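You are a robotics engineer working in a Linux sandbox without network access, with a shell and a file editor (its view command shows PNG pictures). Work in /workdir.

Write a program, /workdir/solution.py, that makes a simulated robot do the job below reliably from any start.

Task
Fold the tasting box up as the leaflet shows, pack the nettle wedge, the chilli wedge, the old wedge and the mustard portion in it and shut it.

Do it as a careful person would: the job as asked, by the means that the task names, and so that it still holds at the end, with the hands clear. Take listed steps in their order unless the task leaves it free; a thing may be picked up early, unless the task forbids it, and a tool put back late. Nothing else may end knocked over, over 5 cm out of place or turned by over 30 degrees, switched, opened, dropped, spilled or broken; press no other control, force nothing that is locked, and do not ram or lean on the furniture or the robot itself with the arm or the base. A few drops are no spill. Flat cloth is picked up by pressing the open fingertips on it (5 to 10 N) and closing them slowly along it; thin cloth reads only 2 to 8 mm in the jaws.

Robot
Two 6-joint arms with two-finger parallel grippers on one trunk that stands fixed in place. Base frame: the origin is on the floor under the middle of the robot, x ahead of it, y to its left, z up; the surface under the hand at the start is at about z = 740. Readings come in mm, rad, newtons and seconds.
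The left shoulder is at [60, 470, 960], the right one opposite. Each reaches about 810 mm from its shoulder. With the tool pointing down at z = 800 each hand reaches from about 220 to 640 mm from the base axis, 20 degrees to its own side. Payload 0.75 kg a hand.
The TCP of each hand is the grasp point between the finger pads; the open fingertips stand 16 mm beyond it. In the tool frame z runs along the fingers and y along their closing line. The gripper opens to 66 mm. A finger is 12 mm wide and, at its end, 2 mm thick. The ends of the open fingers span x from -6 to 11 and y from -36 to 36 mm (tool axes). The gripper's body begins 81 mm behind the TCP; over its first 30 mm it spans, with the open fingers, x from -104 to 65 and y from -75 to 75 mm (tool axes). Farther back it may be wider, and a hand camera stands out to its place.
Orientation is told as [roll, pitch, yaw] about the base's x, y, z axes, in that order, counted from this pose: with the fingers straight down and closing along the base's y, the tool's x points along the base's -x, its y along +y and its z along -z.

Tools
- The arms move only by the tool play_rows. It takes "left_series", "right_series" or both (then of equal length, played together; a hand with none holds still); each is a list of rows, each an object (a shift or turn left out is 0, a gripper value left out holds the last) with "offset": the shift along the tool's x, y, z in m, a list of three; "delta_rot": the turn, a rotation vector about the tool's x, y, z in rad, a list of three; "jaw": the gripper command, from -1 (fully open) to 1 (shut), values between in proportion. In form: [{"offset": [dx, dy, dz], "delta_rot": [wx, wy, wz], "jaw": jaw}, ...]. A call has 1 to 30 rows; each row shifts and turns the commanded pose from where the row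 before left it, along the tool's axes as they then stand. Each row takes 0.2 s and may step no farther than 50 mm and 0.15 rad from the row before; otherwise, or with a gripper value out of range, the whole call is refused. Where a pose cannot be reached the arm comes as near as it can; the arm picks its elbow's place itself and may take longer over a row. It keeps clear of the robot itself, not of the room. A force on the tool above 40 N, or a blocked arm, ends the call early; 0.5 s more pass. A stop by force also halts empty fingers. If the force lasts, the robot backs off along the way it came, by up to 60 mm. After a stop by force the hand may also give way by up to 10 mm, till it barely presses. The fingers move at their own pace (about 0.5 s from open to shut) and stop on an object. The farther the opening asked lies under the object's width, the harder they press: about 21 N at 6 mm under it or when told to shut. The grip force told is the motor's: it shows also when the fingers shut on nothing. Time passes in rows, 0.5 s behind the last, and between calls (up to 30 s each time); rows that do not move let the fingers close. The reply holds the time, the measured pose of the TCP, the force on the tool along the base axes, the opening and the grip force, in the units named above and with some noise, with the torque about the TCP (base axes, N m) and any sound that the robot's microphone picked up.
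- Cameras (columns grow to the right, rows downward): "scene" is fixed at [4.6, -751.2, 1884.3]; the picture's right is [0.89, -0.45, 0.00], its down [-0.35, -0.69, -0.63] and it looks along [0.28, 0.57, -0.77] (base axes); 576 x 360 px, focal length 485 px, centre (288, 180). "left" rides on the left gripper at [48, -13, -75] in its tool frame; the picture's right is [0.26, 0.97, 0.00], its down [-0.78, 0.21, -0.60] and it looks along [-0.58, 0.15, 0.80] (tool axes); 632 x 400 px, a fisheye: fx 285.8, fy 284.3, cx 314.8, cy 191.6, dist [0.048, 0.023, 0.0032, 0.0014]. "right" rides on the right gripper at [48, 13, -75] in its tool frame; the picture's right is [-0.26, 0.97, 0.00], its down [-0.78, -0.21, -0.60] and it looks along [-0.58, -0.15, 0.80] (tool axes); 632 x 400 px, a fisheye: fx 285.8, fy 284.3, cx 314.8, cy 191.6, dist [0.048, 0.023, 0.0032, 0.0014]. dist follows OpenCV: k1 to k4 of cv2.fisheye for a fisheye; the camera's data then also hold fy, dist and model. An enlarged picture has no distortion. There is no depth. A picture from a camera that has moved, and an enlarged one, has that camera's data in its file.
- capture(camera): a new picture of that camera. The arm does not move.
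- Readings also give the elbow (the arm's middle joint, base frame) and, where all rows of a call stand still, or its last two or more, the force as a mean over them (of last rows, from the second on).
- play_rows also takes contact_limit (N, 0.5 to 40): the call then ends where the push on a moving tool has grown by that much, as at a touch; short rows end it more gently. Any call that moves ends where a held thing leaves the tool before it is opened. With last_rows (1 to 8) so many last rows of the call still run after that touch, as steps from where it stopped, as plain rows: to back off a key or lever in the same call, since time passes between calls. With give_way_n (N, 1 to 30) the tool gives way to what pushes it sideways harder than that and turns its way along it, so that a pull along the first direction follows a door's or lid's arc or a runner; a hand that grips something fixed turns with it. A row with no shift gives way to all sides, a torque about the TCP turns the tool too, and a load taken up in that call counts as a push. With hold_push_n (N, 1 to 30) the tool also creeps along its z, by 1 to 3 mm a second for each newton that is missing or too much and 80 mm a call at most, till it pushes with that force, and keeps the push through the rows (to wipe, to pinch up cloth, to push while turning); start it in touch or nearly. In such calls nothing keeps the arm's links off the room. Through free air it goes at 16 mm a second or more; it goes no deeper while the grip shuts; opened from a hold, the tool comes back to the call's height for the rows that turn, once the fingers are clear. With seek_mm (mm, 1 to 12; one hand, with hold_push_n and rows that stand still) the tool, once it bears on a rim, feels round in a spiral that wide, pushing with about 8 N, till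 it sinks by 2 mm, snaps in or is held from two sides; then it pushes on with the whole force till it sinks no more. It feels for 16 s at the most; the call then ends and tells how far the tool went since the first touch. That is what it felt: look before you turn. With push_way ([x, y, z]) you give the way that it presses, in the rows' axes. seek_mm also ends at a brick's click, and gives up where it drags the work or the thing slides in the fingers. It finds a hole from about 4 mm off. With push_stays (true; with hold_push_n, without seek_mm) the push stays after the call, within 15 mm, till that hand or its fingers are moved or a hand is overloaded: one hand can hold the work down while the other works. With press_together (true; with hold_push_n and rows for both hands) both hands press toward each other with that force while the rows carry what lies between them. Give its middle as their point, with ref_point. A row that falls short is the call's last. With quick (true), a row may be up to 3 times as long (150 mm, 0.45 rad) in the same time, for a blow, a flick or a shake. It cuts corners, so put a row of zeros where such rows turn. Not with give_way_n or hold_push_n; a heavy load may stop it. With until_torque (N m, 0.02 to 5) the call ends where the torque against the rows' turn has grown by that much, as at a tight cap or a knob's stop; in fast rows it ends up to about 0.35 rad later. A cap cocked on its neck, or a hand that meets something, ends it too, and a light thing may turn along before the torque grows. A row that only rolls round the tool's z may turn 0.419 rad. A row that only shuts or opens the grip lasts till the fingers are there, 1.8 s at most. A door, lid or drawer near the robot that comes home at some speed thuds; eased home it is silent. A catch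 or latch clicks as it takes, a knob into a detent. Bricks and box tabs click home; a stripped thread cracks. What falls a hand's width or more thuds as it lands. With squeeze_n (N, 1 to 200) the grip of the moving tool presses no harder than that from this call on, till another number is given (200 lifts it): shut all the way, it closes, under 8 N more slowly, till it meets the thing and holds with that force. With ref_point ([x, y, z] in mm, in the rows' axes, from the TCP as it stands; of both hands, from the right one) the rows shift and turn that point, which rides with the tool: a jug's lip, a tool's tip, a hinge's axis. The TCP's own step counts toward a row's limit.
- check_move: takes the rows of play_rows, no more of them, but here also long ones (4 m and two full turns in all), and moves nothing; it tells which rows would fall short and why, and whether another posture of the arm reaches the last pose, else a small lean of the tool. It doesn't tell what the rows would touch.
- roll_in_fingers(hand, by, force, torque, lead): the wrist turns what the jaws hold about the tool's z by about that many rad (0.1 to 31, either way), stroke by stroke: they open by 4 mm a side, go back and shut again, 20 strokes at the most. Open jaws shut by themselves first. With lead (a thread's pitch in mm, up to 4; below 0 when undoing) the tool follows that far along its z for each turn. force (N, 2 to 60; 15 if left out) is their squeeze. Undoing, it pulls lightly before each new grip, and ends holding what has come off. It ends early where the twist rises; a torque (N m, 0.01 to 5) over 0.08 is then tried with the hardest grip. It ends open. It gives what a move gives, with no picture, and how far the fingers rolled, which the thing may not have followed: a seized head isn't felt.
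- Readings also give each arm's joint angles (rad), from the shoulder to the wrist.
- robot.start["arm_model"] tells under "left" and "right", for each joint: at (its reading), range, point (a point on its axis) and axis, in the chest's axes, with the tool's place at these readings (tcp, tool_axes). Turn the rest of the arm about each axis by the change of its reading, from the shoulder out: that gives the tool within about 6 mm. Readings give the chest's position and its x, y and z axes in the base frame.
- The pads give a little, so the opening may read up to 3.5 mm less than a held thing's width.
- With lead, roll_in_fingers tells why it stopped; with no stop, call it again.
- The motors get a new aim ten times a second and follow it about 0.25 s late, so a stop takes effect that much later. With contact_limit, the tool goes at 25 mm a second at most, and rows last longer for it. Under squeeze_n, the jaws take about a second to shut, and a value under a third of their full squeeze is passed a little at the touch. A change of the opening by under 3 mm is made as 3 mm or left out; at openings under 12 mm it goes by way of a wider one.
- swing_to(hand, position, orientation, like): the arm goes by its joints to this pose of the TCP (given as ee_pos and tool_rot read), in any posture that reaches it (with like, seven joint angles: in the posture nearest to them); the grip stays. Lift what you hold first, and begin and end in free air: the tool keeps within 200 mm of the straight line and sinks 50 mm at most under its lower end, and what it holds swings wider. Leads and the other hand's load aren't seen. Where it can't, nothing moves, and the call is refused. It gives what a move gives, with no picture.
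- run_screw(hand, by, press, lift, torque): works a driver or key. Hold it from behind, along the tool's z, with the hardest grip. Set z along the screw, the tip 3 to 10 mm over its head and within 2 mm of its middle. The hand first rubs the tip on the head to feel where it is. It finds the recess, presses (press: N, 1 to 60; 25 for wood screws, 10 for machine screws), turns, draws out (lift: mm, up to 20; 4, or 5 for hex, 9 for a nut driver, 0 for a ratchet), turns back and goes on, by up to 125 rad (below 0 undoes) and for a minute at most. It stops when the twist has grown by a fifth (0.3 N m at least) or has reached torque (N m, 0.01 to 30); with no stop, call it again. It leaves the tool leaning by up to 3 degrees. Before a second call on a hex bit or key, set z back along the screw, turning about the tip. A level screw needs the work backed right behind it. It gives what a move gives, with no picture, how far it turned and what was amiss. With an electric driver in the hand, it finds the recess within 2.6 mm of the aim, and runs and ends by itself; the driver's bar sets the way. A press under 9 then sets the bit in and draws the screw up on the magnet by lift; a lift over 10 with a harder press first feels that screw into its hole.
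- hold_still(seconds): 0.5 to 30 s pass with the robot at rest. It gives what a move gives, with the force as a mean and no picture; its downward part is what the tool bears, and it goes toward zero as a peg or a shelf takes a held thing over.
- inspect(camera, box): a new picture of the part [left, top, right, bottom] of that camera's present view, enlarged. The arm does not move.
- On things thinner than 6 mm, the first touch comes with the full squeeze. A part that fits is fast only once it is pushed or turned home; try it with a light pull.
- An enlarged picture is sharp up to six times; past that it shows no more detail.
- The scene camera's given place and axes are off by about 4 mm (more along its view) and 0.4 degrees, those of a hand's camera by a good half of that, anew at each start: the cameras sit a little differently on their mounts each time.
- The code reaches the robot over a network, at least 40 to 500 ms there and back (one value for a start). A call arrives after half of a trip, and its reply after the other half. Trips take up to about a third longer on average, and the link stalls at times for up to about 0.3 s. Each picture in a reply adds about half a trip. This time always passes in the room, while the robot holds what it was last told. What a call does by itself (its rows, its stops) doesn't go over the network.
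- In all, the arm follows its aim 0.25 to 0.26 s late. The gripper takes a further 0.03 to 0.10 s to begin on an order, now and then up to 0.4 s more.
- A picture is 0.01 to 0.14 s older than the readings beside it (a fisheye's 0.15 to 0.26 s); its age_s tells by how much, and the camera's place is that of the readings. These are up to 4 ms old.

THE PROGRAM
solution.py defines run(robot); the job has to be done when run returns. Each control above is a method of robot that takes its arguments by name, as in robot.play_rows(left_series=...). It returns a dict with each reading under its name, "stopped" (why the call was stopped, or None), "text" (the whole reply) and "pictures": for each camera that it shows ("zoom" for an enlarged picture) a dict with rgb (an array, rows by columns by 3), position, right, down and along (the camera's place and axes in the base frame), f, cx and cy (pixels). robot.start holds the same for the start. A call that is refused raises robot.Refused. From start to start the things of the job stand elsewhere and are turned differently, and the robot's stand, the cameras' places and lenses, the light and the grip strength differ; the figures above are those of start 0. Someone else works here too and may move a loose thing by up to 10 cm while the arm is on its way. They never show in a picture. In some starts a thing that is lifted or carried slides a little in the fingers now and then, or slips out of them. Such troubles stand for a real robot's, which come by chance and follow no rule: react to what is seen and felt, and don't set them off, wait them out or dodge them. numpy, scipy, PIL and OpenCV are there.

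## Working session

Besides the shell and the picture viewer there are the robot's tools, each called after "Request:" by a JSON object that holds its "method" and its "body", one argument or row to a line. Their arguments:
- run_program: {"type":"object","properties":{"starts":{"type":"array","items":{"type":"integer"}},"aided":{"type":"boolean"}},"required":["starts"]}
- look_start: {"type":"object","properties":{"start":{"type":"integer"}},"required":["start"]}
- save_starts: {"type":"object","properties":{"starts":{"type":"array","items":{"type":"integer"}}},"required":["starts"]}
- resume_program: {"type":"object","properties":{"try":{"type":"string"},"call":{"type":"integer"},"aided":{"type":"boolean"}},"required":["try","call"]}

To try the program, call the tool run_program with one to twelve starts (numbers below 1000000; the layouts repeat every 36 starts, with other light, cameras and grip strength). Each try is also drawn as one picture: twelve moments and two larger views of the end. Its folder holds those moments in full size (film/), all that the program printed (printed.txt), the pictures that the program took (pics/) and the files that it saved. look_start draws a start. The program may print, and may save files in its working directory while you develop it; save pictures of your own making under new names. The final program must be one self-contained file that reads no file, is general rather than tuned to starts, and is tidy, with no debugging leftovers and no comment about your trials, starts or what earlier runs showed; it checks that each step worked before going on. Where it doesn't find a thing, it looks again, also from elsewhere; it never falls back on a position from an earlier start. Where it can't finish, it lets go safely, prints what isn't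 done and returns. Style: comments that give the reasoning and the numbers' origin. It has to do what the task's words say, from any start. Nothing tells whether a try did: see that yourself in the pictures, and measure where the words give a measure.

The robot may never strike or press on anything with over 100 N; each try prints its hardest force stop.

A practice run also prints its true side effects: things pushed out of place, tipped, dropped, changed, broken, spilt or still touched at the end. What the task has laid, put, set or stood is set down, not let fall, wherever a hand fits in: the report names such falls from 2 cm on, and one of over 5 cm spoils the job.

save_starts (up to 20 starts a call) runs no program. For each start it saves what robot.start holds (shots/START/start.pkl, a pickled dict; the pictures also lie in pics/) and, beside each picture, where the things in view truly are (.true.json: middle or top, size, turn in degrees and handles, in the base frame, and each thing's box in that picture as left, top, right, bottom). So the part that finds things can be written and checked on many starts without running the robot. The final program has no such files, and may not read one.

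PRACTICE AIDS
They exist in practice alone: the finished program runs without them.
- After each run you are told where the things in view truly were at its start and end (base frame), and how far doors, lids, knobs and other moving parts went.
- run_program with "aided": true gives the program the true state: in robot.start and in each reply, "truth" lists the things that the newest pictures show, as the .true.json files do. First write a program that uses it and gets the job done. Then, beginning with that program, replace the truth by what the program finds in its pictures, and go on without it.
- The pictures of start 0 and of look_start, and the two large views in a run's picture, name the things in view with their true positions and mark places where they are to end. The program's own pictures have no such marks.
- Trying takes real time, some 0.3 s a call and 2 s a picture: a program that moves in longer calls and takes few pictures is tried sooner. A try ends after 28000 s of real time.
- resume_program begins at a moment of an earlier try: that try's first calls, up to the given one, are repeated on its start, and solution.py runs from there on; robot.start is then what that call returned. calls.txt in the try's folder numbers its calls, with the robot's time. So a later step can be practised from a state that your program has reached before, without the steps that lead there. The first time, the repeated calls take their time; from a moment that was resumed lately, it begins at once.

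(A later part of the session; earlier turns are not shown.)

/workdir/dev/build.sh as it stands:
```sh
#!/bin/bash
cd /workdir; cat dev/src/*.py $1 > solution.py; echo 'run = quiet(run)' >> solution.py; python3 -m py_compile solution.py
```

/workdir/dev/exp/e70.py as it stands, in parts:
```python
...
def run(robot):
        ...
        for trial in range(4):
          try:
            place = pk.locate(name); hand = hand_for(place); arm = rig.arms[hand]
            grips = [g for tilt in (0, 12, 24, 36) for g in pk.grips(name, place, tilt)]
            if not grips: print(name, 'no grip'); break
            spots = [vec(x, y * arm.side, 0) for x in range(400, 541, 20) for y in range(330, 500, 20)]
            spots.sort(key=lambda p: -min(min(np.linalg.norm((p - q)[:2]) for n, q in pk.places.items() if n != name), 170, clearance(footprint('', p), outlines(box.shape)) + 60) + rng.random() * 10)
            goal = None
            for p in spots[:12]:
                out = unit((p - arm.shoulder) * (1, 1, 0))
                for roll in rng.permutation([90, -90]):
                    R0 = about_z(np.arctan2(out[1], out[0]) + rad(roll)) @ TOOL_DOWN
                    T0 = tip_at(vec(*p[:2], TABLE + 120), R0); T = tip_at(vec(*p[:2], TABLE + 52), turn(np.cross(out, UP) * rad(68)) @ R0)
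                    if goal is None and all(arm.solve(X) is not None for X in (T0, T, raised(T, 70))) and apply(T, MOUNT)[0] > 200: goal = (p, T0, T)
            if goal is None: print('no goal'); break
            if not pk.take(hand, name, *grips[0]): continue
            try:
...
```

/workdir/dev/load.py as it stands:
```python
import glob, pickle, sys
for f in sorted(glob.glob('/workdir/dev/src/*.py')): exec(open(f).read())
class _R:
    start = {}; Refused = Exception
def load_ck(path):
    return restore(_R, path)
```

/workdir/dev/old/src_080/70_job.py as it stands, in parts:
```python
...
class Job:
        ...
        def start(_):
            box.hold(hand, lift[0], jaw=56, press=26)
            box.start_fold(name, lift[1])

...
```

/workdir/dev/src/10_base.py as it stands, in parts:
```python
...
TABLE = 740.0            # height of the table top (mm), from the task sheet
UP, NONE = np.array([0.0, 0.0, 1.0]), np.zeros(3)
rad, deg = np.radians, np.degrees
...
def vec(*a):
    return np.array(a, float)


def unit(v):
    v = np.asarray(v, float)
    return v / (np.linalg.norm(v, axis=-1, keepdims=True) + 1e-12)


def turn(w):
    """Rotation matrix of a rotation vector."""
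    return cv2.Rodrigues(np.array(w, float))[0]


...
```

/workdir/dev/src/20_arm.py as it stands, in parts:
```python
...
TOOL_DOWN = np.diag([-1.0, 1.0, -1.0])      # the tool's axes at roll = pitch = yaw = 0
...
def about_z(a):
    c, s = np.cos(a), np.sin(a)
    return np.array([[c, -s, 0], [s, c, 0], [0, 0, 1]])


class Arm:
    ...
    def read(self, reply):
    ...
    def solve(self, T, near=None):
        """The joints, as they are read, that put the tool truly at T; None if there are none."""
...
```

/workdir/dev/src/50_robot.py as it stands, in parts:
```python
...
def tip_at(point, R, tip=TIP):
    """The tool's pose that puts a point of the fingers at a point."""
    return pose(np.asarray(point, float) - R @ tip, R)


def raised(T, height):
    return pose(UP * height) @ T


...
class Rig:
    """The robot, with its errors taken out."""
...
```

Request:
{"method": "run_program", "body": {
  "starts": [1,2,3,4],
  "aided": true
}}

```text
start 1: the program ran to its end; ended at 181 s after 96 calls; force stops 0; side effects: none; picture: runs/117_start1/film.png
truly, at the start (base frame, mm): tasting box middle [382.0, -10.0, 741.0], turned 145.0 degrees; nettle wedge middle [583.0, 299.0, 752.0], turned 155.0 degrees; tasting box inside top [381.0, -12.0, 743.0], turned 145.0 degrees; chilli wedge middle [424.0, 317.0, 752.0], turned 64.0 degrees; old wedge middle [571.0, -379.0, 752.0], turned 147.0 degrees; mustard portion middle [407.0, -346.0, 752.0], turned 40.0 degrees; tasting box left back ear middle [408.0, -178.0, 741.0], turned to 0.0 degrees (shut 90.0, open 0.0); tasting box left lid wing middle [329.0, -272.0, 741.0], turned to 0.0 degrees (shut 90.0, open 0.0); tasting box right front ear middle [356.0, 158.0, 741.0], turned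 to -0.0 degrees (shut 90.0, open 0.0); tasting box back wall middle [311.0, -111.0, 741.0], turned to -0.0 degrees (shut 90.0, open 0.0); tasting box lid middle [243.0, -207.0, 741.0], turned to 0.0 degrees (shut 90.0, open 0.0); tasting box right side middle [286.0, 58.0, 741.0], turned to 0.0 degrees (shut 90.0, open 0.0); tasting box front wall middle [453.0, 91.0, 741.0], turned to -0.0 degrees (shut 90.0, open 0.0); tasting box left side middle [479.0, -78.0, 741.0], turned to 0.0 degrees (shut 90.0, open 0.0); tasting box wall top middle [471.0, 115.0, 741.0], turned to -0.0 degrees (shut 90.0, open 0.0); tasting box inner wall middle [487.0, 139.0, 741.0], turned to -0.0 degrees (shut 90.0, open 0.0)
truly, at the end (base frame, mm): tasting box middle [382.0, -10.0, 741.0], turned 145.0 degrees; nettle wedge middle [583.0, 299.0, 752.0], turned 155.0 degrees; tasting box inside top [381.0, -12.0, 743.0], turned 145.0 degrees; chilli wedge middle [424.0, 317.0, 752.0], turned 64.0 degrees; old wedge middle [571.0, -379.0, 752.0], turned 147.0 degrees; mustard portion middle [407.0, -346.0, 752.0], turned 40.0 degrees; tasting box left lid wing middle [329.0, -272.0, 741.0], turned to 0.0 degrees (shut 90.0, open 0.0); tasting box lid flap middle [178.0, -300.0, 741.0], turned to 0.0 degrees (shut 90.0, open 0.0); tasting box lid middle [243.0, -207.0, 741.0], turned to 0.0 degrees (shut 90.0, open 0.0); tasting box left back ear middle [408.0, -178.0, 741.0], turned to 0.0 degrees (shut 90.0, open 0.0); tasting box right front ear middle [356.0, 158.0, 741.0], turned to -0.0 degrees (shut 90.0, open 0.0); tasting box back wall middle [311.0, -111.0, 741.0], turned to -0.0 degrees (shut 90.0, open 0.0); tasting box inner wall middle [487.0, 139.0, 741.0], turned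 to -0.0 degrees (shut 90.0, open 0.0); tasting box right lid wing middle [153.0, -148.0, 741.0], turned to 0.0 degrees (shut 90.0, open 0.0); tasting box wall top middle [471.0, 115.0, 741.0], turned to -0.0 degrees (shut 90.0, open 0.0); tasting box front wall middle [453.0, 91.0, 741.0], turned to -0.0 degrees (shut 90.0, open 0.0)
truly, parts that move: tasting box left back ear turns from 90 (shut) to 0 (open) degrees: 0 at the start, 0 to 0 on the way, 0 at the end; tasting box left lid wing turns from 90 (shut) to 0 (open) degrees: 0 at the start, 0 to 0 on the way, 0 at the end; tasting box right front ear turns from 90 (shut) to 0 (open) degrees: -0 at the start, -0 to -0 on the way, -0 at the end; tasting box back wall turns from 90 (shut) to 0 (open) degrees: -0 at the start, -0 to -0 on the way, -0 at the end; tasting box lid turns from 90 (shut) to 0 (open) degrees: 0 at the start, 0 to 0 on the way, 0 at the end; tasting box right side turns from 90 (shut) to 0 (open) degrees: 0 at the start, 0 to 0 on the way, 0 at the end; tasting box front wall turns from 90 (shut) to 0 (open) degrees: -0 at the start, -0 to -0 on the way, -0 at the end; tasting box left side turns from 90 (shut) to 0 (open) degrees: 0 at the start, 0 to 0 on the way, 0 at the end
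   look chilli wedge [431. 324.] [(0.76, 'chi', [430.0, 323.0, 63.0]), (0.47, 'por', [550.0, 310.0, 0.0])]
no goal
   look old wedge [ 561.5 -377.5] [(0.62, 'old', [561.0, -377.0, 148.0])]
no goal

start 2: the program ran to its end; ended at 160 s after 96 calls; force stops 0; side effects: none; picture: runs/117_start2/film.png
truly, at the start (base frame, mm): tasting box middle [448.0, 90.0, 741.0], turned -169.0 degrees; nettle wedge middle [455.0, 498.0, 752.0], turned -49.0 degrees; tasting box inside top [448.0, 88.0, 743.0], turned -169.0 degrees; chilli wedge middle [593.0, 379.0, 752.0], turned -173.0 degrees; old wedge middle [676.0, -387.0, 752.0], turned 58.0 degrees; mustard portion middle [359.0, -387.0, 752.0], turned -62.0 degrees; tasting box right back ear middle [355.0, -53.0, 741.0], turned to 0.0 degrees (shut 90.0, open 0.0); tasting box right lid wing middle [389.0, -171.0, 741.0], turned to 0.0 degrees (shut 90.0, open 0.0); tasting box back wall middle [471.0, -31.0, 741.0], turned to -0.0 degrees (shut 90.0, open 0.0); tasting box right side middle [332.0, 67.0, 741.0], turned to 0.0 degrees (shut 90.0, open 0.0); tasting box lid middle [494.0, -147.0, 741.0], turned to 0.0 degrees (shut 90.0, open 0.0); tasting box right front ear middle [309.0, 188.0, 741.0], turned to -0.0 degrees (shut 90.0, open 0.0); tasting box front wall middle [425.0, 211.0, 741.0], turned to -0.0 degrees (shut 90.0, open 0.0); tasting box wall top middle [419.0, 240.0, 741.0], turned to -0.0 degrees (shut 90.0, open 0.0); tasting box inner wall middle [414.0, 269.0, 741.0], turned to -0.0 degrees (shut 90.0, open 0.0); tasting box lid flap middle [515.0, -259.0, 741.0], turned to 0.0 degrees (shut 90.0, open 0.0)
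truly, at the end (base frame, mm): tasting box middle [448.0, 90.0, 741.0], turned -169.0 degrees; nettle wedge middle [455.0, 498.0, 752.0], turned -49.0 degrees; tasting box inside top [448.0, 88.0, 743.0], turned -169.0 degrees; chilli wedge middle [593.0, 379.0, 752.0], turned -173.0 degrees; old wedge middle [676.0, -387.0, 752.0], turned 58.0 degrees; mustard portion middle [359.0, -387.0, 752.0], turned -62.0 degrees; tasting box inner wall middle [414.0, 269.0, 741.0], turned to -0.0 degrees (shut 90.0, open 0.0); tasting box wall top middle [419.0, 240.0, 741.0], turned to -0.0 degrees (shut 90.0, open 0.0); tasting box right front ear middle [309.0, 188.0, 741.0], turned to -0.0 degrees (shut 90.0, open 0.0); tasting box front wall middle [425.0, 211.0, 741.0], turned to -0.0 degrees (shut 90.0, open 0.0); tasting box lid flap middle [515.0, -259.0, 741.0], turned to 0.0 degrees (shut 90.0, open 0.0); tasting box right lid wing middle [389.0, -171.0, 741.0], turned to 0.0 degrees (shut 90.0, open 0.0); tasting box left front ear middle [541.0, 232.0, 741.0], turned to -0.0 degrees (shut 90.0, open 0.0); tasting box lid middle [494.0, -147.0, 741.0], turned to 0.0 degrees (shut 90.0, open 0.0); tasting box right side middle [332.0, 67.0, 741.0], turned to 0.0 degrees (shut 90.0, open 0.0); tasting box right back ear middle [355.0, -53.0, 741.0], turned to 0.0 degrees (shut 90.0, open 0.0)
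truly, parts that move: tasting box right back ear turns from 90 (shut) to 0 (open) degrees: 0 at the start, 0 to 0 on the way, 0 at the end; tasting box right lid wing turns from 90 (shut) to 0 (open) degrees: 0 at the start, 0 to 0 on the way, 0 at the end; tasting box back wall turns from 90 (shut) to 0 (open) degrees: -0 at the start, -0 to -0 on the way, -0 at the end; tasting box right side turns from 90 (shut) to 0 (open) degrees: 0 at the start, 0 to 0 on the way, 0 at the end; tasting box lid turns from 90 (shut) to 0 (open) degrees: 0 at the start, 0 to 0 on the way, 0 at the end; tasting box right front ear turns from 90 (shut) to 0 (open) degrees: -0 at the start, -0 to -0 on the way, -0 at the end; tasting box front wall turns from 90 (shut) to 0 (open) degrees: -0 at the start, -0 to -0 on the way, -0 at the end; tasting box wall top turns from 90 (shut) to 0 (open) degrees: -0 at the start, -0 to -0 on the way, -0 at the end
no goal
   look chilli wedge [590.  378.5] [(0.83, 'chi', [590.0, 378.0, 187.0])]
no goal
   look old wedge [ 686.  -377.5] [(0.71, 'old', [688.0, -376.0, 58.0])]
no goal

start 3: the program ran to its end; ended at 164 s after 96 calls; force stops 0; side effects: none; picture: runs/117_start3/film.png
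truly, at the start (base frame, mm): tasting box middle [448.0, 100.0, 741.0], turned -177.0 degrees; nettle wedge middle [562.0, 390.0, 752.0], turned -35.0 degrees; tasting box inside top [448.0, 98.0, 743.0], turned -177.0 degrees; chilli wedge middle [410.0, 439.0, 752.0], turned 139.0 degrees; old wedge middle [377.0, -422.0, 752.0], turned -114.0 degrees; mustard portion middle [697.0, -453.0, 752.0], turned -32.0 degrees; tasting box right lid wing middle [354.0, -151.0, 741.0], turned to 0.0 degrees (shut 90.0, open 0.0); tasting box right front ear middle [323.0, 216.0, 741.0], turned to -0.0 degrees (shut 90.0, open 0.0); tasting box right back ear middle [337.0, -29.0, 741.0], turned to 0.0 degrees (shut 90.0, open 0.0); tasting box right side middle [330.0, 93.0, 741.0], turned to 0.0 degrees (shut 90.0, open 0.0); tasting box lid middle [461.0, -141.0, 741.0], turned to 0.0 degrees (shut 90.0, open 0.0); tasting box front wall middle [441.0, 223.0, 741.0], turned to -0.0 degrees (shut 90.0, open 0.0); tasting box back wall middle [455.0, -23.0, 741.0], turned to -0.0 degrees (shut 90.0, open 0.0); tasting box wall top middle [439.0, 253.0, 741.0], turned to -0.0 degrees (shut 90.0, open 0.0); tasting box lid flap middle [467.0, -254.0, 741.0], turned to 0.0 degrees (shut 90.0, open 0.0); tasting box inner wall middle [438.0, 282.0, 741.0], turned to -0.0 degrees (shut 90.0, open 0.0)
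truly, at the end (base frame, mm): tasting box middle [448.0, 100.0, 741.0], turned -177.0 degrees; nettle wedge middle [562.0, 390.0, 752.0], turned -35.0 degrees; tasting box inside top [448.0, 98.0, 743.0], turned -177.0 degrees; chilli wedge middle [410.0, 439.0, 752.0], turned 139.0 degrees; old wedge middle [377.0, -422.0, 752.0], turned -114.0 degrees; mustard portion middle [697.0, -453.0, 752.0], turned -32.0 degrees; tasting box inner wall middle [438.0, 282.0, 741.0], turned to -0.0 degrees (shut 90.0, open 0.0); tasting box wall top middle [439.0, 253.0, 741.0], turned to -0.0 degrees (shut 90.0, open 0.0); tasting box right front ear middle [323.0, 216.0, 741.0], turned to -0.0 degrees (shut 90.0, open 0.0); tasting box lid flap middle [467.0, -254.0, 741.0], turned to 0.0 degrees (shut 90.0, open 0.0); tasting box front wall middle [441.0, 223.0, 741.0], turned to -0.0 degrees (shut 90.0, open 0.0); tasting box right lid wing middle [354.0, -151.0, 741.0], turned to 0.0 degrees (shut 90.0, open 0.0); tasting box left front ear middle [559.0, 229.0, 741.0], turned to -0.0 degrees (shut 90.0, open 0.0); tasting box lid middle [461.0, -141.0, 741.0], turned to 0.0 degrees (shut 90.0, open 0.0); tasting box right side middle [330.0, 93.0, 741.0], turned to 0.0 degrees (shut 90.0, open 0.0); tasting box left lid wing middle [569.0, -139.0, 741.0], turned to 0.0 degrees (shut 90.0, open 0.0)
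truly, parts that move: tasting box right lid wing turns from 90 (shut) to 0 (open) degrees: 0 at the start, 0 to 0 on the way, 0 at the end; tasting box right front ear turns from 90 (shut) to 0 (open) degrees: -0 at the start, -0 to -0 on the way, -0 at the end; tasting box right back ear turns from 90 (shut) to 0 (open) degrees: 0 at the start, 0 to 0 on the way, 0 at the end; tasting box right side turns from 90 (shut) to 0 (open) degrees: 0 at the start, 0 to 0 on the way, 0 at the end; tasting box lid turns from 90 (shut) to 0 (open) degrees: 0 at the start, 0 to 0 on the way, 0 at the end; tasting box front wall turns from 90 (shut) to 0 (open) degrees: -0 at the start, -0 to -0 on the way, -0 at the end; tasting box back wall turns from 90 (shut) to 0 (open) degrees: -0 at the start, -0 to -0 on the way, -0 at the end; tasting box wall top turns from 90 (shut) to 0 (open) degrees: -0 at the start, -0 to -0 on the way, -0 at the end
no goal
   look chilli wedge [402.5 445. ] [(0.81, 'chi', [402.0, 446.0, 141.0])]
no goal
   look old wedge [ 374. -434.] [(0.6, 'old', [374.0, -432.0, 245.0])]
no goal

start 4: the program ran to its end; ended at 172 s after 96 calls; force stops 0; side effects: none; picture: runs/117_start4/film.png
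truly, at the start (base frame, mm): tasting box middle [367.0, 132.0, 741.0], turned -177.0 degrees; nettle wedge middle [566.0, 489.0, 752.0], turned 43.0 degrees; tasting box inside top [368.0, 130.0, 743.0], turned -177.0 degrees; chilli wedge middle [397.0, 421.0, 752.0], turned -165.0 degrees; old wedge middle [619.0, -325.0, 752.0], turned -54.0 degrees; mustard portion middle [343.0, -352.0, 752.0], turned 61.0 degrees; tasting box inner wall middle [359.0, 314.0, 741.0], turned to -0.0 degrees (shut 90.0, open 0.0); tasting box wall top middle [360.0, 285.0, 741.0], turned to -0.0 degrees (shut 90.0, open 0.0); tasting box front wall middle [362.0, 255.0, 741.0], turned to -0.0 degrees (shut 90.0, open 0.0); tasting box left front ear middle [480.0, 260.0, 741.0], turned to -0.0 degrees (shut 90.0, open 0.0); tasting box right lid wing middle [271.0, -118.0, 741.0], turned to 0.0 degrees (shut 90.0, open 0.0); tasting box right back ear middle [255.0, 4.0, 741.0], turned to 0.0 degrees (shut 90.0, open 0.0); tasting box lid middle [379.0, -109.0, 741.0], turned to 0.0 degrees (shut 90.0, open 0.0); tasting box right front ear middle [244.0, 249.0, 741.0], turned to -0.0 degrees (shut 90.0, open 0.0); tasting box back wall middle [373.0, 9.0, 741.0], turned to -0.0 degrees (shut 90.0, open 0.0); tasting box left side middle [486.0, 137.0, 741.0], turned to 0.0 degrees (shut 90.0, open 0.0)
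truly, at the end (base frame, mm): tasting box middle [367.0, 132.0, 741.0], turned -177.0 degrees; nettle wedge middle [566.0, 489.0, 752.0], turned 43.0 degrees; tasting box inside top [368.0, 130.0, 743.0], turned -177.0 degrees; chilli wedge middle [397.0, 421.0, 752.0], turned -165.0 degrees; old wedge middle [619.0, -325.0, 752.0], turned -54.0 degrees; mustard portion middle [343.0, -352.0, 752.0], turned 61.0 degrees; tasting box inner wall middle [359.0, 314.0, 741.0], turned to -0.0 degrees (shut 90.0, open 0.0); tasting box wall top middle [360.0, 285.0, 741.0], turned to -0.0 degrees (shut 90.0, open 0.0); tasting box front wall middle [362.0, 255.0, 741.0], turned to -0.0 degrees (shut 90.0, open 0.0); tasting box right front ear middle [244.0, 249.0, 741.0], turned to -0.0 degrees (shut 90.0, open 0.0); tasting box lid flap middle [384.0, -222.0, 741.0], turned to 0.0 degrees (shut 90.0, open 0.0); tasting box right lid wing middle [271.0, -118.0, 741.0], turned to 0.0 degrees (shut 90.0, open 0.0); tasting box right side middle [249.0, 126.0, 741.0], turned to 0.0 degrees (shut 90.0, open 0.0); tasting box lid middle [379.0, -109.0, 741.0], turned to 0.0 degrees (shut 90.0, open 0.0); tasting box left side middle [486.0, 137.0, 741.0], turned to 0.0 degrees (shut 90.0, open 0.0); tasting box left lid wing middle [487.0, -108.0, 741.0], turned to 0.0 degrees (shut 90.0, open 0.0)
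truly, parts that move: tasting box inner wall turns from 90 (shut) to 0 (open) degrees: -0 at the start, -0 to -0 on the way, -0 at the end; tasting box wall top turns from 90 (shut) to 0 (open) degrees: -0 at the start, -0 to -0 on the way, -0 at the end; tasting box front wall turns from 90 (shut) to 0 (open) degrees: -0 at the start, -0 to -0 on the way, -0 at the end; tasting box left front ear turns from 90 (shut) to 0 (open) degrees: -0 at the start, -0 to -0 on the way, -0 at the end; tasting box right lid wing turns from 90 (shut) to 0 (open) degrees: 0 at the start, 0 to 0 on the way, 0 at the end; tasting box right back ear turns from 90 (shut) to 0 (open) degrees: 0 at the start, 0 to 0 on the way, 0 at the end; tasting box lid turns from 90 (shut) to 0 (open) degrees: 0 at the start, 0 to 0 on the way, 0 at the end; tasting box right front ear turns from 90 (shut) to 0 (open) degrees: -0 at the start, -0 to -0 on the way, -0 at the end
no goal
   look chilli wedge [383.5 415. ] [(0.83, 'chi', [386.0, 416.0, 194.0])]
no goal
   look old wedge [ 618.5 -339. ] [(0.73, 'old', [619.0, -339.0, 306.0])]
no goal
```

```bash
cd /workdir; rm -rf runs/117_*/pics; cat > /tmp/r.py <<'E'
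exec(open('/workdir/dev/load.py').read())
st_ = pickle.load(open('/workdir/shots/0/start.pkl', 'rb'))
class Rb: start = st_; Refused = Exception
rig = Rig(Rb); arm=rig.arms['left']
for x in (400,460,520,580,640):
    p=vec(x,420,0); out = unit((p - arm.shoulder) * (1, 1, 0)); res=[]
    for az in (0,45,90,-45,-90):
      for lean in (55,68):
        o=about_z(rad(az))@out; ok=[]
        for roll in (90,-90):
            R0 = about_z(np.arctan2(o[1], o[0]) + rad(roll)) @ TOOL_DOWN
            T0 = tip_at(vec(*p[:2], TABLE + 120), R0); T = tip_at(vec(*p[:2], TABLE + 52), turn(np.cross(o, UP) * rad(lean)) @ R0)
            ok.append(''.join('01'[arm.solve(X) is not None] for X in (T0,T,raised(T,70))))
        res.append((az,lean,*ok))
    print(x,[r for r in res if '111' in r])
E
python3 /tmp/r.py
```

```text
400 [(45, 55, '111', '111'), (45, 68, '111', '111'), (90, 55, '011', '111'), (90, 68, '011', '111'), (-45, 55, '111', '111'), (-45, 68, '111', '111'), (-90, 55, '111', '011'), (-90, 68, '111', '011')]
460 [(45, 55, '111', '111'), (45, 68, '111', '111'), (90, 55, '011', '111'), (90, 68, '011', '111'), (-45, 55, '111', '111'), (-45, 68, '111', '111'), (-90, 55, '111', '011'), (-90, 68, '111', '011')]
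520 [(45, 55, '111', '111'), (45, 68, '111', '111'), (90, 55, '011', '111'), (90, 68, '011', '111'), (-45, 55, '111', '111'), (-45, 68, '111', '111'), (-90, 55, '111', '011'), (-90, 68, '111', '011')]
580 [(45, 55, '111', '111'), (45, 68, '111', '111'), (90, 55, '011', '111'), (90, 68, '011', '111'), (-45, 55, '111', '111'), (-45, 68, '111', '111'), (-90, 55, '111', '011'), (-90, 68, '111', '011')]
640 [(45, 55, '111', '111'), (45, 68, '111', '111'), (-45, 55, '111', '111'), (-45, 68, '111', '111')]
```

```bash
cd /workdir; python3 - <<'E'
p='dev/exp/e70.py'; s=open(p).read()
s=s.replace('''                out = unit((p - arm.shoulder) * (1, 1, 0))
                for roll in rng.permutation([90, -90]):
''','''                for az, roll in rng.permutation(list(product((45, -45, 80, -80), (90, -90)))):
                    out = about_z(rad(az)) @ unit((p - arm.shoulder) * (1, 1, 0))
                    if min(np.linalg.norm((p - d * out - q)[:2]) for n, q in pk.places.items() if n != name for d in (50, 90, 130)) < 85: continue
''').replace('TABLE + 52','TABLE + 58').replace('spots[:12]','spots[:30]')
open(p,'w').write(s)
E
dev/build.sh dev/exp/e70.py
```

```text
(no output)
```

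Request:
{"method": "run_program", "body": {
  "starts": [1,3,4],
  "aided": true
}}

```text
start 1: the program ran to its end; ended at 1033 s after 489 calls; force stops 0; side effects: none; picture: runs/118_start1/film.png
truly, at the start (base frame, mm): tasting box middle [382.0, -10.0, 741.0], turned 145.0 degrees; nettle wedge middle [583.0, 299.0, 752.0], turned 155.0 degrees; tasting box inside top [381.0, -12.0, 743.0], turned 145.0 degrees; chilli wedge middle [424.0, 317.0, 752.0], turned 64.0 degrees; old wedge middle [571.0, -379.0, 752.0], turned 147.0 degrees; mustard portion middle [407.0, -346.0, 752.0], turned 40.0 degrees; tasting box left back ear middle [408.0, -178.0, 741.0], turned to 0.0 degrees (shut 90.0, open 0.0); tasting box left lid wing middle [329.0, -272.0, 741.0], turned to 0.0 degrees (shut 90.0, open 0.0); tasting box right front ear middle [356.0, 158.0, 741.0], turned to -0.0 degrees (shut 90.0, open 0.0); tasting box back wall middle [311.0, -111.0, 741.0], turned to -0.0 degrees (shut 90.0, open 0.0); tasting box lid middle [243.0, -207.0, 741.0], turned to 0.0 degrees (shut 90.0, open 0.0); tasting box right side middle [286.0, 58.0, 741.0], turned to 0.0 degrees (shut 90.0, open 0.0); tasting box front wall middle [453.0, 91.0, 741.0], turned to -0.0 degrees (shut 90.0, open 0.0); tasting box left side middle [479.0, -78.0, 741.0], turned to 0.0 degrees (shut 90.0, open 0.0); tasting box wall top middle [471.0, 115.0, 741.0], turned to -0.0 degrees (shut 90.0, open 0.0); tasting box inner wall middle [487.0, 139.0, 741.0], turned to -0.0 degrees (shut 90.0, open 0.0)
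truly, at the end (base frame, mm): tasting box middle [382.0, -10.0, 741.0], turned 145.0 degrees; nettle wedge middle [480.0, 540.0, 753.0], turned 62.0 degrees; tasting box inside top [381.0, -12.0, 743.0], turned 145.0 degrees; chilli wedge middle [447.0, 305.0, 753.0], turned 176.0 degrees; old wedge middle [472.0, -423.0, 752.0], turned 7.0 degrees; mustard portion middle [407.0, -346.0, 752.0], turned 40.0 degrees; tasting box left lid wing middle [329.0, -272.0, 741.0], turned to 0.0 degrees (shut 90.0, open 0.0); tasting box lid flap middle [178.0, -300.0, 741.0], turned to 0.0 degrees (shut 90.0, open 0.0); tasting box lid middle [243.0, -207.0, 741.0], turned to 0.0 degrees (shut 90.0, open 0.0); tasting box left back ear middle [408.0, -178.0, 741.0], turned to 0.0 degrees (shut 90.0, open 0.0); tasting box right front ear middle [356.0, 158.0, 741.0], turned to -0.0 degrees (shut 90.0, open 0.0); tasting box back wall middle [311.0, -111.0, 741.0], turned to -0.0 degrees (shut 90.0, open 0.0); tasting box right lid wing middle [153.0, -148.0, 741.0], turned to 0.0 degrees (shut 90.0, open 0.0); tasting box inner wall middle [487.0, 139.0, 741.0], turned to -0.0 degrees (shut 90.0, open 0.0); tasting box wall top middle [471.0, 115.0, 741.0], turned to -0.0 degrees (shut 90.0, open 0.0); tasting box front wall middle [453.0, 91.0, 741.0], turned to -0.0 degrees (shut 90.0, open 0.0)
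truly, parts that move: tasting box left back ear turns from 90 (shut) to 0 (open) degrees: 0 at the start, 0 to 0 on the way, 0 at the end; tasting box left lid wing turns from 90 (shut) to 0 (open) degrees: 0 at the start, 0 to 0 on the way, 0 at the end; tasting box right front ear turns from 90 (shut) to 0 (open) degrees: -0 at the start, -0 to -0 on the way, -0 at the end; tasting box back wall turns from 90 (shut) to 0 (open) degrees: -0 at the start, -0 to -0 on the way, -0 at the end; tasting box lid turns from 90 (shut) to 0 (open) degrees: 0 at the start, 0 to 0 on the way, 0 at the end; tasting box right side turns from 90 (shut) to 0 (open) degrees: 0 at the start, 0 to 0 on the way, 0 at the end; tasting box front wall turns from 90 (shut) to 0 (open) degrees: -0 at the start, -0 to -0 on the way, -0 at the end; tasting box left side turns from 90 (shut) to 0 (open) degrees: 0 at the start, 0 to 0 on the way, 0 at the end
AFTER old wedge tip [ 489.6 -472.6  850.8] true [544.0, -445.0, 752.0] y12.0 t180
   look old wedge [ 539.9 -472.2] [(0.53, 'old', [553.0, -446.0, 12.0])]
   look old wedge [ 553.4 -445.7] []

start 3: the program ran to its end; ended at 871 s after 442 calls; force stops 0; side effects: nettle wedge was let fall 4 cm into its place; picture: runs/118_start3/film.png
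truly, at the start (base frame, mm): tasting box middle [448.0, 100.0, 741.0], turned -177.0 degrees; nettle wedge middle [562.0, 390.0, 752.0], turned -35.0 degrees; tasting box inside top [448.0, 98.0, 743.0], turned -177.0 degrees; chilli wedge middle [410.0, 439.0, 752.0], turned 139.0 degrees; old wedge middle [377.0, -422.0, 752.0], turned -114.0 degrees; mustard portion middle [697.0, -453.0, 752.0], turned -32.0 degrees; tasting box right lid wing middle [354.0, -151.0, 741.0], turned to 0.0 degrees (shut 90.0, open 0.0); tasting box right front ear middle [323.0, 216.0, 741.0], turned to -0.0 degrees (shut 90.0, open 0.0); tasting box right back ear middle [337.0, -29.0, 741.0], turned to 0.0 degrees (shut 90.0, open 0.0); tasting box right side middle [330.0, 93.0, 741.0], turned to 0.0 degrees (shut 90.0, open 0.0); tasting box lid middle [461.0, -141.0, 741.0], turned to 0.0 degrees (shut 90.0, open 0.0); tasting box front wall middle [441.0, 223.0, 741.0], turned to -0.0 degrees (shut 90.0, open 0.0); tasting box back wall middle [455.0, -23.0, 741.0], turned to -0.0 degrees (shut 90.0, open 0.0); tasting box wall top middle [439.0, 253.0, 741.0], turned to -0.0 degrees (shut 90.0, open 0.0); tasting box lid flap middle [467.0, -254.0, 741.0], turned to 0.0 degrees (shut 90.0, open 0.0); tasting box inner wall middle [438.0, 282.0, 741.0], turned to -0.0 degrees (shut 90.0, open 0.0)
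truly, at the end (base frame, mm): tasting box middle [448.0, 100.0, 741.0], turned -177.0 degrees; nettle wedge middle [584.0, 439.0, 753.0], turned 21.0 degrees; tasting box inside top [448.0, 98.0, 743.0], turned -177.0 degrees; chilli wedge middle [389.0, 374.0, 753.0], turned 20.0 degrees; old wedge middle [397.0, -480.0, 753.0], turned 147.0 degrees; mustard portion middle [697.0, -453.0, 752.0], turned -32.0 degrees; tasting box inner wall middle [438.0, 282.0, 741.0], turned to -0.0 degrees (shut 90.0, open 0.0); tasting box wall top middle [439.0, 253.0, 741.0], turned to -0.0 degrees (shut 90.0, open 0.0); tasting box right front ear middle [323.0, 216.0, 741.0], turned to -0.0 degrees (shut 90.0, open 0.0); tasting box lid flap middle [467.0, -254.0, 741.0], turned to 0.0 degrees (shut 90.0, open 0.0); tasting box front wall middle [441.0, 223.0, 741.0], turned to -0.0 degrees (shut 90.0, open 0.0); tasting box right lid wing middle [354.0, -151.0, 741.0], turned to 0.0 degrees (shut 90.0, open 0.0); tasting box left front ear middle [559.0, 229.0, 741.0], turned to -0.0 degrees (shut 90.0, open 0.0); tasting box lid middle [461.0, -141.0, 741.0], turned to 0.0 degrees (shut 90.0, open 0.0); tasting box right side middle [330.0, 93.0, 741.0], turned to 0.0 degrees (shut 90.0, open 0.0); tasting box left lid wing middle [569.0, -139.0, 741.0], turned to 0.0 degrees (shut 90.0, open 0.0)
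truly, parts that move: tasting box right lid wing turns from 90 (shut) to 0 (open) degrees: 0 at the start, 0 to 0 on the way, 0 at the end; tasting box right front ear turns from 90 (shut) to 0 (open) degrees: -0 at the start, -0 to -0 on the way, -0 at the end; tasting box right back ear turns from 90 (shut) to 0 (open) degrees: 0 at the start, 0 to 0 on the way, 0 at the end; tasting box right side turns from 90 (shut) to 0 (open) degrees: 0 at the start, 0 to 0 on the way, 0 at the end; tasting box lid turns from 90 (shut) to 0 (open) degrees: 0 at the start, 0 to 0 on the way, 0 at the end; tasting box front wall turns from 90 (shut) to 0 (open) degrees: -0 at the start, -0 to -0 on the way, -0 at the end; tasting box back wall turns from 90 (shut) to 0 (open) degrees: -0 at the start, -0 to -0 on the way, -0 at the end; tasting box wall top turns from 90 (shut) to 0 (open) degrees: -0 at the start, -0 to -0 on the way, -0 at the end
   look old wedge [797.  309.5] []
   look old wedge [797.  309.5] []
   look old wedge [797.  309.5] []
TROUBLE the old wedge is not to be found

start 4: the program ran to its end; ended at 917 s after 447 calls; force stops 0; side effects: nettle wedge was let fall 4 cm into its place; picture: runs/118_start4/film.png
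truly, at the start (base frame, mm): tasting box middle [367.0, 132.0, 741.0], turned -177.0 degrees; nettle wedge middle [566.0, 489.0, 752.0], turned 43.0 degrees; tasting box inside top [368.0, 130.0, 743.0], turned -177.0 degrees; chilli wedge middle [397.0, 421.0, 752.0], turned -165.0 degrees; old wedge middle [619.0, -325.0, 752.0], turned -54.0 degrees; mustard portion middle [343.0, -352.0, 752.0], turned 61.0 degrees; tasting box inner wall middle [359.0, 314.0, 741.0], turned to -0.0 degrees (shut 90.0, open 0.0); tasting box wall top middle [360.0, 285.0, 741.0], turned to -0.0 degrees (shut 90.0, open 0.0); tasting box front wall middle [362.0, 255.0, 741.0], turned to -0.0 degrees (shut 90.0, open 0.0); tasting box left front ear middle [480.0, 260.0, 741.0], turned to -0.0 degrees (shut 90.0, open 0.0); tasting box right lid wing middle [271.0, -118.0, 741.0], turned to 0.0 degrees (shut 90.0, open 0.0); tasting box right back ear middle [255.0, 4.0, 741.0], turned to 0.0 degrees (shut 90.0, open 0.0); tasting box lid middle [379.0, -109.0, 741.0], turned to 0.0 degrees (shut 90.0, open 0.0); tasting box right front ear middle [244.0, 249.0, 741.0], turned to -0.0 degrees (shut 90.0, open 0.0); tasting box back wall middle [373.0, 9.0, 741.0], turned to -0.0 degrees (shut 90.0, open 0.0); tasting box left side middle [486.0, 137.0, 741.0], turned to 0.0 degrees (shut 90.0, open 0.0)
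truly, at the end (base frame, mm): tasting box middle [367.0, 132.0, 742.0], turned -177.0 degrees; nettle wedge middle [529.0, 464.0, 753.0], turned 31.0 degrees; tasting box inside top [367.0, 131.0, 743.0], turned -177.0 degrees; chilli wedge middle [457.0, 422.0, 752.0], turned -52.0 degrees; old wedge middle [422.0, -263.0, 754.0], turned -34.0 degrees; mustard portion middle [343.0, -352.0, 752.0], turned 61.0 degrees; tasting box inner wall middle [359.0, 315.0, 741.0], turned to 0.0 degrees (shut 90.0, open 0.0); tasting box wall top middle [360.0, 285.0, 741.0], turned to 0.0 degrees (shut 90.0, open 0.0); tasting box lid flap middle [384.0, -222.0, 741.0], turned to -0.0 degrees (shut 90.0, open 0.0); tasting box right side middle [249.0, 127.0, 742.0], turned to -0.0 degrees (shut 90.0, open 0.0); tasting box right lid wing middle [271.0, -117.0, 742.0], turned to 0.0 degrees (shut 90.0, open 0.0); tasting box lid middle [379.0, -109.0, 742.0], turned to 0.0 degrees (shut 90.0, open 0.0); tasting box left side middle [485.0, 138.0, 742.0], turned to 0.0 degrees (shut 90.0, open 0.0); tasting box left lid wing middle [487.0, -107.0, 742.0], turned to 0.0 degrees (shut 90.0, open 0.0); ring weight middle [515.0, -732.0, 750.0], turned -90.0 degrees
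truly, parts that move: tasting box inner wall turns from 90 (shut) to 0 (open) degrees: -0 at the start, -0 to -0 on the way, 0 at the end; tasting box wall top turns from 90 (shut) to 0 (open) degrees: -0 at the start, -0 to -0 on the way, 0 at the end; tasting box front wall turns from 90 (shut) to 0 (open) degrees: -0 at the start, -0 to -0 on the way, 0 at the end; tasting box left front ear turns from 90 (shut) to 0 (open) degrees: -0 at the start, -0 to -0 on the way, 0 at the end; tasting box right lid wing turns from 90 (shut) to 0 (open) degrees: 0 at the start, 0 to 0 on the way, 0 at the end; tasting box right back ear turns from 90 (shut) to 0 (open) degrees: 0 at the start, 0 to 0 on the way, 0 at the end; tasting box lid turns from 90 (shut) to 0 (open) degrees: 0 at the start, 0 to 0 on the way, 0 at the end; tasting box right front ear turns from 90 (shut) to 0 (open) degrees: -0 at the start, -0 to -0 on the way, 0 at the end
   label -0.06 0.035
   label 0.58 0.113
   pushed tip [529.8 489.2 864.5] true [422.0, -263.0, 754.0] y-34.0 t177
AFTER old wedge tip [529.6 489.4 865.5] true [422.0, -263.0, 754.0] y-34.0 t177
```

```bash
cd /workdir; for d in runs/118_*; do echo == $d; grep -v "look \|cal \|grip " $d/log.txt | sed -E 's/ +/ /g; s/\.0([],])/\1/g' | cut -c1-170; done
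```

```text
== runs/118_start1
DROPPED nettle wedge tip [492.3 526.3 913. ] true [514, 497, 752] y-141.0 t0 99
 fallen [(0.61, 'net', [508, 486, 219])]
AFTER nettle wedge tip [450.9 486.9 850. ] true [514, 497, 752] y-141.0 t0
DROPPED nettle wedge tip [493.1 515.2 912.7] true [517, 464, 752] y34.0 t0 123
 fallen [(0.45, 'sta', [517, 469, 42])]
 fallen [(0.48, 'sta', [524, 470, 229])]
 fallen [(0.44, 'net', [527, 467, 34])]
AFTER nettle wedge tip [454.4 542.2 849.7] true [517, 464, 752] y34.0 t0
DROPPED nettle wedge tip [534.9 507.1 912.6] true [573, 398, 752] y-156.0 t180 153
 fallen []
 fallen []
 fallen [(0.35, 'old', [564, 391, 203])]
AFTER nettle wedge tip [477.5 524.6 849.7] true [573, 398, 752] y-156.0 t180
DROPPED nettle wedge tip [512.1 525.2 911. ] true [530, 470, 753] y21.0 t90 213
 fallen [(0.53, 'sta', [543, 470, 19])]
 fallen [(0.53, 'sta', [542, 474, 26])]
 fallen [(0.55, 'sta', [541, 470, 20]), (0.36, 'old', [559, 445, 343])]
 label 0.19 0.091
 label -0.13 0.082
 label 0.55 0.093
 pushed tip [547.4 482. 862.1] true [520, 497, 753] y34.0 t90
 fallen [(0.62, 'sta', [532, 499, 33])]
 fallen [(0.53, 'sta', [515, 491, 220]), (0.37, 'wed', [545, 510, 24])]
 fallen [(0.57, 'sta', [530, 500, 34])]
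 label 0.19 0.075
 label 0.55 0.114
 pushed tip [533.3 512. 861.6] true [503, 521, 753] y49.0 t90
 fallen [(0.62, 'sta', [512, 526, 48])]
 fallen [(0.61, 'sta', [499, 511, 231])]
 fallen [(0.61, 'sta', [511, 526, 48])]
 label 0.28 0.088
 label 0.58 0.111
 pushed tip [510.6 538.1 861.8] true [480, 540, 753] y62.0 t90
AFTER nettle wedge tip [510.6 538.1 862.3] true [480, 540, 753] y62.0 t90
DROPPED chilli wedge tip [422.8 382. 912.1] true [436, 326, 752] y6.0 t0 275
 fallen [(0.59, 'chi', [449, 324, 7])]
AFTER chilli wedge tip [394.3 364.1 850.7] true [436, 326, 752] y6.0 t0
DROPPED chilli wedge tip [388.2 353.6 912.4] true [426, 386, 752] y-54.0 t0 298
 fallen [(0.76, 'chi', [435, 373, 307])]
AFTER chilli wedge tip [372.4 385.6 850.3] true [426, 386, 752] y-54.0 t0
DROPPED chilli wedge tip [480.8 381.3 911.6] true [539, 336, 752] y-148.0 t0 323
 fallen [(0.65, 'chi', [532, 327, 212])]
AFTER chilli wedge tip [452. 361. 851.7] true [539, 336, 752] y-148.0 t0
DROPPED chilli wedge tip [423.3 318.3 912.6] true [483, 388, 753] y139.0 t90 351
 fallen [(0.57, 'sta', [476, 392, 138])]
 fallen [(0.75, 'sta', [476, 391, 141])]
 fallen [(0.57, 'sta', [476, 392, 139])]
 label 0.47 0.084
 label 0.69 0.094
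 label 0.1 0.05
 pushed tip [464.7 390.9 863.5] true [464, 366, 753] y152.0 t90
 fallen [(0.73, 'sta', [457, 366, 154])]
 fallen [(0.7, 'sta', [456, 365, 155])]
 fallen [(0.74, 'sta', [457, 368, 151])]
 label 0.15 0.031
 label 0.49 0.09
 label -0.21 0.117
 pushed tip [446.7 362.2 863.1] true [452, 337, 753] y165.0 t90
 fallen [(0.73, 'sta', [443, 335, 165])]
 fallen [(0.74, 'sta', [444, 334, 165])]
 fallen [(0.74, 'sta', [444, 337, 162])]
 label 0.01 0.079
 label 0.39 0.073
 label -0.37 0.183
 pushed tip [433.9 328.3 862.1] true [447, 305, 753] y176.0 t90
AFTER chilli wedge tip [433.9 328.4 862.6] true [447, 305, 753] y176.0 t90
DROPPED old wedge tip [ 492.3 -528.1 912.8] true [513, -423, 752] y13.0 t180 421
 fallen [(0.38, 'old', [526, -424, 13])]
 fallen [(0.47, 'old', [522, -425, 13])]
AFTER old wedge tip [ 433.7 -544.2 850.2] true [513, -423, 752] y13.0 t180
DROPPED old wedge tip [ 535.2 -452.6 912. ] true [538, -532, 752] y-35.0 t180 449
 fallen [(0.53, 'old', [545, -543, 325])]
AFTER old wedge tip [ 489.7 -489. 850.8] true [538, -532, 752] y-35.0 t180
DROPPED old wedge tip [ 533.5 -508.7 913.2] true [544, -445, 752] y12.0 t180 472
 fallen [(0.53, 'old', [553, -446, 12])]
AFTER old wedge tip [ 489.6 -472.6 850.8] true [544, -445, 752] y12.0 t180
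== runs/118_start3
DROPPED nettle wedge tip [512.1 496. 911.5] true [563, 426, 752] y-162.0 t0 106
 fallen [(0.47, 'net', [554, 420, 199])]
AFTER nettle wedge tip [489.8 469.1 850.9] true [563, 426, 752] y-162.0 t0
DROPPED nettle wedge tip [531.3 528.3 913.5] true [523, 476, 752] y-7.0 t0 139
 fallen [(0.55, 'net', [533, 473, 352])]
AFTER nettle wedge tip [488.6 489.7 849.6] true [523, 476, 752] y-7.0 t0
DROPPED nettle wedge tip [531.2 527.1 913.1] true [535, 463, 752] y35.0 t0 165
 fallen [(0.47, 'sta', [532, 471, 45])]
 fallen [(0.48, 'sta', [539, 471, 230])]
 fallen [(0.45, 'net', [544, 468, 35])]
AFTER nettle wedge tip [471.6 542.1 849.9] true [535, 463, 752] y35.0 t0
DROPPED nettle wedge tip [513.7 517.3 914. ] true [584, 439, 753] y21.0 t90 193
 fallen []
 fallen []
 fallen [(0.54, 'sta', [592, 441, 18]), (0.36, 'wed', [617, 410, 335])]
AFTER nettle wedge tip [473.8 544.7 851. ] true [584, 439, 753] y21.0 t90
DROPPED chilli wedge tip [376.6 459.1 914.6] true [389, 374, 753] y20.0 t90 235
 fallen [(0.53, 'sta', [399, 375, 18])]
 fallen [(0.61, 'sta', [382, 371, 200])]
 fallen [(0.4, 'wed', [405, 368, 17])]
AFTER chilli wedge tip [343.5 492.7 850.9] true [389, 374, 753] y20.0 t90
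TROUBLE the chilli wedge is not to be found
DROPPED old wedge tip [ 395.6 -477. 914.1] true [476, -430, 753] y104.0 t90 315
 fallen [(0.51, 'sta', [475, -420, 106]), (0.36, 'wed', [505, -449, 263])]
 fallen [(0.66, 'sta', [476, -422, 106]), (0.38, 'wed', [514, -409, 55])]
 fallen []
 label 0.66 0.054
 label 0.7 0.051
 pushed tip [ 464.8 -413.7 860.7] true [445, -440, 753] y117.0 t90
 fallen [(0.66, 'sta', [443, -433, 117])]
 fallen [(0.67, 'sta', [443, -433, 119])]
 fallen [(0.6, 'sta', [443, -433, 119])]
 label 0.44 0.063
 label 0.58 0.054
 label 0.22 0.043
 pushed tip [ 430.4 -431. 863.3] true [418, -456, 753] y133.0 t90
 fallen [(0.63, 'sta', [414, -450, 136])]
 fallen [(0.66, 'sta', [414, -450, 134])]
 fallen [(0.59, 'sta', [414, -449, 133])]
 label 0.33 0.059
 label 0.6 0.061
 label 0.05 0.019
 pushed tip [ 402.8 -451.7 862.5] true [397, -480, 753] y147.0 t90
AFTER old wedge tip [ 402.6 -451.8 863.9] true [397, -480, 753] y147.0 t90
TROUBLE the old wedge is not to be found
== runs/118_start4
DROPPED nettle wedge tip [531.7 528.7 912.6] true [531, 435, 753] y17.0 t90 99
 fallen [(0.4, 'sta', [539, 433, 15])]
 fallen [(0.57, 'sta', [523, 429, 202])]
 fallen []
AFTER nettle wedge tip [472.1 546.5 849.8] true [531, 435, 753] y17.0 t90
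TROUBLE the nettle wedge is not to be found
DROPPED chilli wedge tip [375.1 480.9 913. ] true [429, 463, 752] y-122.0 t0 178
 fallen [(0.77, 'chi', [421, 449, 237]), (0.56, 'sta', [531, 432, 16])]
AFTER chilli wedge tip [351.3 454.9 851.3] true [429, 463, 752] y-122.0 t0
DROPPED chilli wedge tip [374.4 497.1 913.7] true [392, 454, 752] y20.0 t0 205
 fallen [(0.72, 'chi', [401, 454, 21]), (0.44, 'sta', [532, 432, 15])]
AFTER chilli wedge tip [352.9 470.5 851.6] true [392, 454, 752] y20.0 t0
DROPPED chilli wedge tip [376.3 479.2 912.2] true [415, 442, 752] y21.0 t0 228
 fallen [(0.79, 'chi', [422, 442, 20]), (0.57, 'sta', [532, 433, 16])]
AFTER chilli wedge tip [352. 453.6 852. ] true [415, 442, 752] y21.0 t0
DROPPED chilli wedge tip [393.2 433.4 911.9] true [401, 479, 753] y-175.0 t90 251
 fallen [(0.79, 'sta', [389, 474, 184]), (0.44, 'sta', [531, 432, 16])]
 fallen [(0.77, 'sta', [390, 473, 186])]
 fallen [(0.77, 'sta', [389, 476, 183]), (0.55, 'sta', [531, 434, 16])]
 label 0.04 0.095
 label 0.41 0.22
 label -0.36 0.077
 pushed tip [381.2 482.2 861. ] true [400, 510, 753] y171.0 t90
 fallen [(0.77, 'sta', [390, 507, 172])]
 fallen [(0.78, 'sta', [390, 506, 173])]
 fallen [(0.79, 'sta', [389, 508, 168]), (0.43, 'sta', [518, 439, 20])]
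 label 0.2 0.131
 label 0.53 0.26
 label -0.16 0.037
 pushed tip [382.9 517.4 861.5] true [406, 539, 753] y159.0 t90
 fallen [(0.77, 'sta', [395, 538, 160])]
 fallen [(0.71, 'sta', [395, 540, 159])]
 fallen [(0.82, 'sta', [395, 540, 160]), (0.47, 'sta', [525, 439, 17])]
 label 0.32 0.224
 label 0.61 0.307
 label -0.03 0.037
 pushed tip [390.6 548.1 861.9] true [418, 566, 753] y146.0 t90
AFTER chilli wedge tip [390.7 547.9 862.6] true [418, 566, 753] y146.0 t90
 call 315 play_rows ['heard: thud'] None
 call 316 play_rows [] stopped in row 1 (right hand): the held thing left the tool; the commanded pose is now the measured one
DROPPED old wedge tip [ 516.5 -469. 912.9] true [422, -263, 754] y-34.0 t177 321
 fallen []
 fallen []
 fallen []
AFTER old wedge tip [ 449.4 -384.1 850.4] true [422, -263, 754] y-34.0 t177
DROPPED old wedge tip [429.2 393. 910.5] true [422, -263, 754] y-34.0 t177 398
 fallen [(0.58, 'sta', [541, 433, 16]), (0.52, 'chi', [463, 411, 311])]
 fallen [(0.48, 'chi', [462, 409, 309])]
 fallen [(0.71, 'chi', [461, 410, 309]), (0.49, 'sta', [541, 435, 16])]
 label 0.18 0.106
 label 0.49 0.084
 pushed tip [547.7 443.7 864.8] true [422, -263, 754] y-34.0 t177
 fallen [(0.67, 'sta', [532, 463, 29]), (0.35, 'sta', [495, 451, 191])]
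 fallen [(0.57, 'sta', [515, 456, 218]), (0.63, 'chi', [463, 409, 307])]
 fallen [(0.59, 'sta', [530, 464, 29])]
 label 0.19 0.093
 label 0.55 0.108
 pushed tip [536.8 473.9 863.6] true [422, -263, 754] y-34.0 t177
 fallen [(0.65, 'sta', [516, 490, 41])]
 fallen [(0.68, 'sta', [516, 491, 43]), (0.55, 'chi', [463, 409, 307])]
 fallen [(0.62, 'sta', [514, 491, 43])]
 label 0.27 0.061
 label -0.06 0.035
 label 0.58 0.113
 pushed tip [529.8 489.2 864.5] true [422, -263, 754] y-34.0 t177
AFTER old wedge tip [529.6 489.4 865.5] true [422, -263, 754] y-34.0 t177
```

```bash
cd /workdir; sed -n 1,22p runs/118_start1/log.txt | cut -c1-150; ls runs/118_start1/pics | grep png | awk -F_ '$1>=120 && $1<=290' | tr '\n' ' '
```

```text
cal 18 [12.  7. 16. 32. 16. 17. 23. 17. 10. 13. 21. 14. 19. 15. 13. 25. 16. 20.] [array([ 0.5,  0.1,  0.1, -2.3, -0.3, -0.2,  1.5, -0.8,  0.6, -0. , -
cal 20 [12.  8. 16. 32. 16. 17. 22. 18.  8. 13. 22. 15. 34. 14. 19. 18. 16. 21. 17. 18.] [array([ 0.5,  0.1,  0.1, -2.3, -0.3, -0.2,  1.6, -1. ,  0.6,
   look nettle wedge [579. 300.] [(0.67, 'net', [576.0, 300.0, 156.0])]
   look nettle wedge [575.5 300.5] [(0.64, 'net', [574.0, 300.0, 155.0])]
   grip 34.6 g4.7 tip [580.6 297.3 744. ] true [583.0, 299.0, 752.0] y155.0 t0
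DROPPED nettle wedge tip [492.3 526.3 913. ] true [514.0, 497.0, 752.0] y-141.0 t0 99
   fallen [(0.61, 'net', [508.0, 486.0, 219.0])]
AFTER nettle wedge tip [450.9 486.9 850. ] true [514.0, 497.0, 752.0] y-141.0 t0
   look nettle wedge [500.4 490.1] [(0.61, 'net', [508.0, 487.0, 218.0])]
   look nettle wedge [507.9 487.1] [(0.56, 'net', [506.0, 486.0, 219.0])]
   grip 33.8 g6.7 tip [513.1 492.  744.8] true [513.0, 497.0, 752.0] y-141.0 t0
DROPPED nettle wedge tip [493.1 515.2 912.7] true [517.0, 464.0, 752.0] y34.0 t0 123
   fallen [(0.45, 'sta', [517.0, 469.0, 42.0])]
   fallen [(0.48, 'sta', [524.0, 470.0, 229.0])]
   fallen [(0.44, 'net', [527.0, 467.0, 34.0])]
AFTER nettle wedge tip [454.4 542.2 849.7] true [517.0, 464.0, 752.0] y34.0 t0
   look nettle wedge [520.5 490.2] [(0.49, 'net', [528.0, 466.0, 34.0])]
   look nettle wedge [528.  466.2] [(0.57, 'net', [528.0, 467.0, 34.0])]
   grip 31.8 g5.8 tip [520.1 461.1 745.1] true [517.0, 464.0, 752.0] y34.0 t0
DROPPED nettle wedge tip [534.9 507.1 912.6] true [573.0, 398.0, 752.0] y-156.0 t180 153
   fallen []
   fallen []
122_scene.png 125_left.png 127_left.png 131_left.png 137_left.png 150_scene.png 154_left.png 158_left.png 161_left.png 163_left.png 167_left.png 171_left.png 184_scene.png 188_left.png 191_left.png 195_left.png 197_left.png 200_left.png 203_left.png 207_left.png 210_left.png 211_right.png 214_left.png 215_right.png 218_left.png 219_right.png 222_left.png 223_right.png 226_scene.png 230_left.png 238_left.png 250_scene.png 254_left.png 257_left.png 260_left.png 268_left.png 271_left.png 274_left.png 284_left.png 287_left.png 290_left.png 
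```

```bash
cd /workdir; cat > /tmp/mont.py <<'E'
import cv2,numpy as np,sys
run=sys.argv[1]; ims=[]
import glob
for n in sys.argv[2:]:
    f=glob.glob(f'/workdir/runs/{run}/pics/{int(n):03d}_*.png')[0]
    im=cv2.imread(f)[0:260,170:480]; im=cv2.resize(im,None,fx=1.3,fy=1.3); cv2.putText(im,n,(5,20),0,0.7,(0,255,255),2); ims.append(im)
while len(ims)%4: ims.append(np.zeros_like(ims[0]))
cv2.imwrite('/tmp/m.png',np.vstack([np.hstack(ims[i:i+4]) for i in range(0,len(ims),4)]))
E
python3 /tmp/mont.py 118_start1 154 158 161 167 188 191 195 238 254 257 260 284
```

```text
(no output)
```

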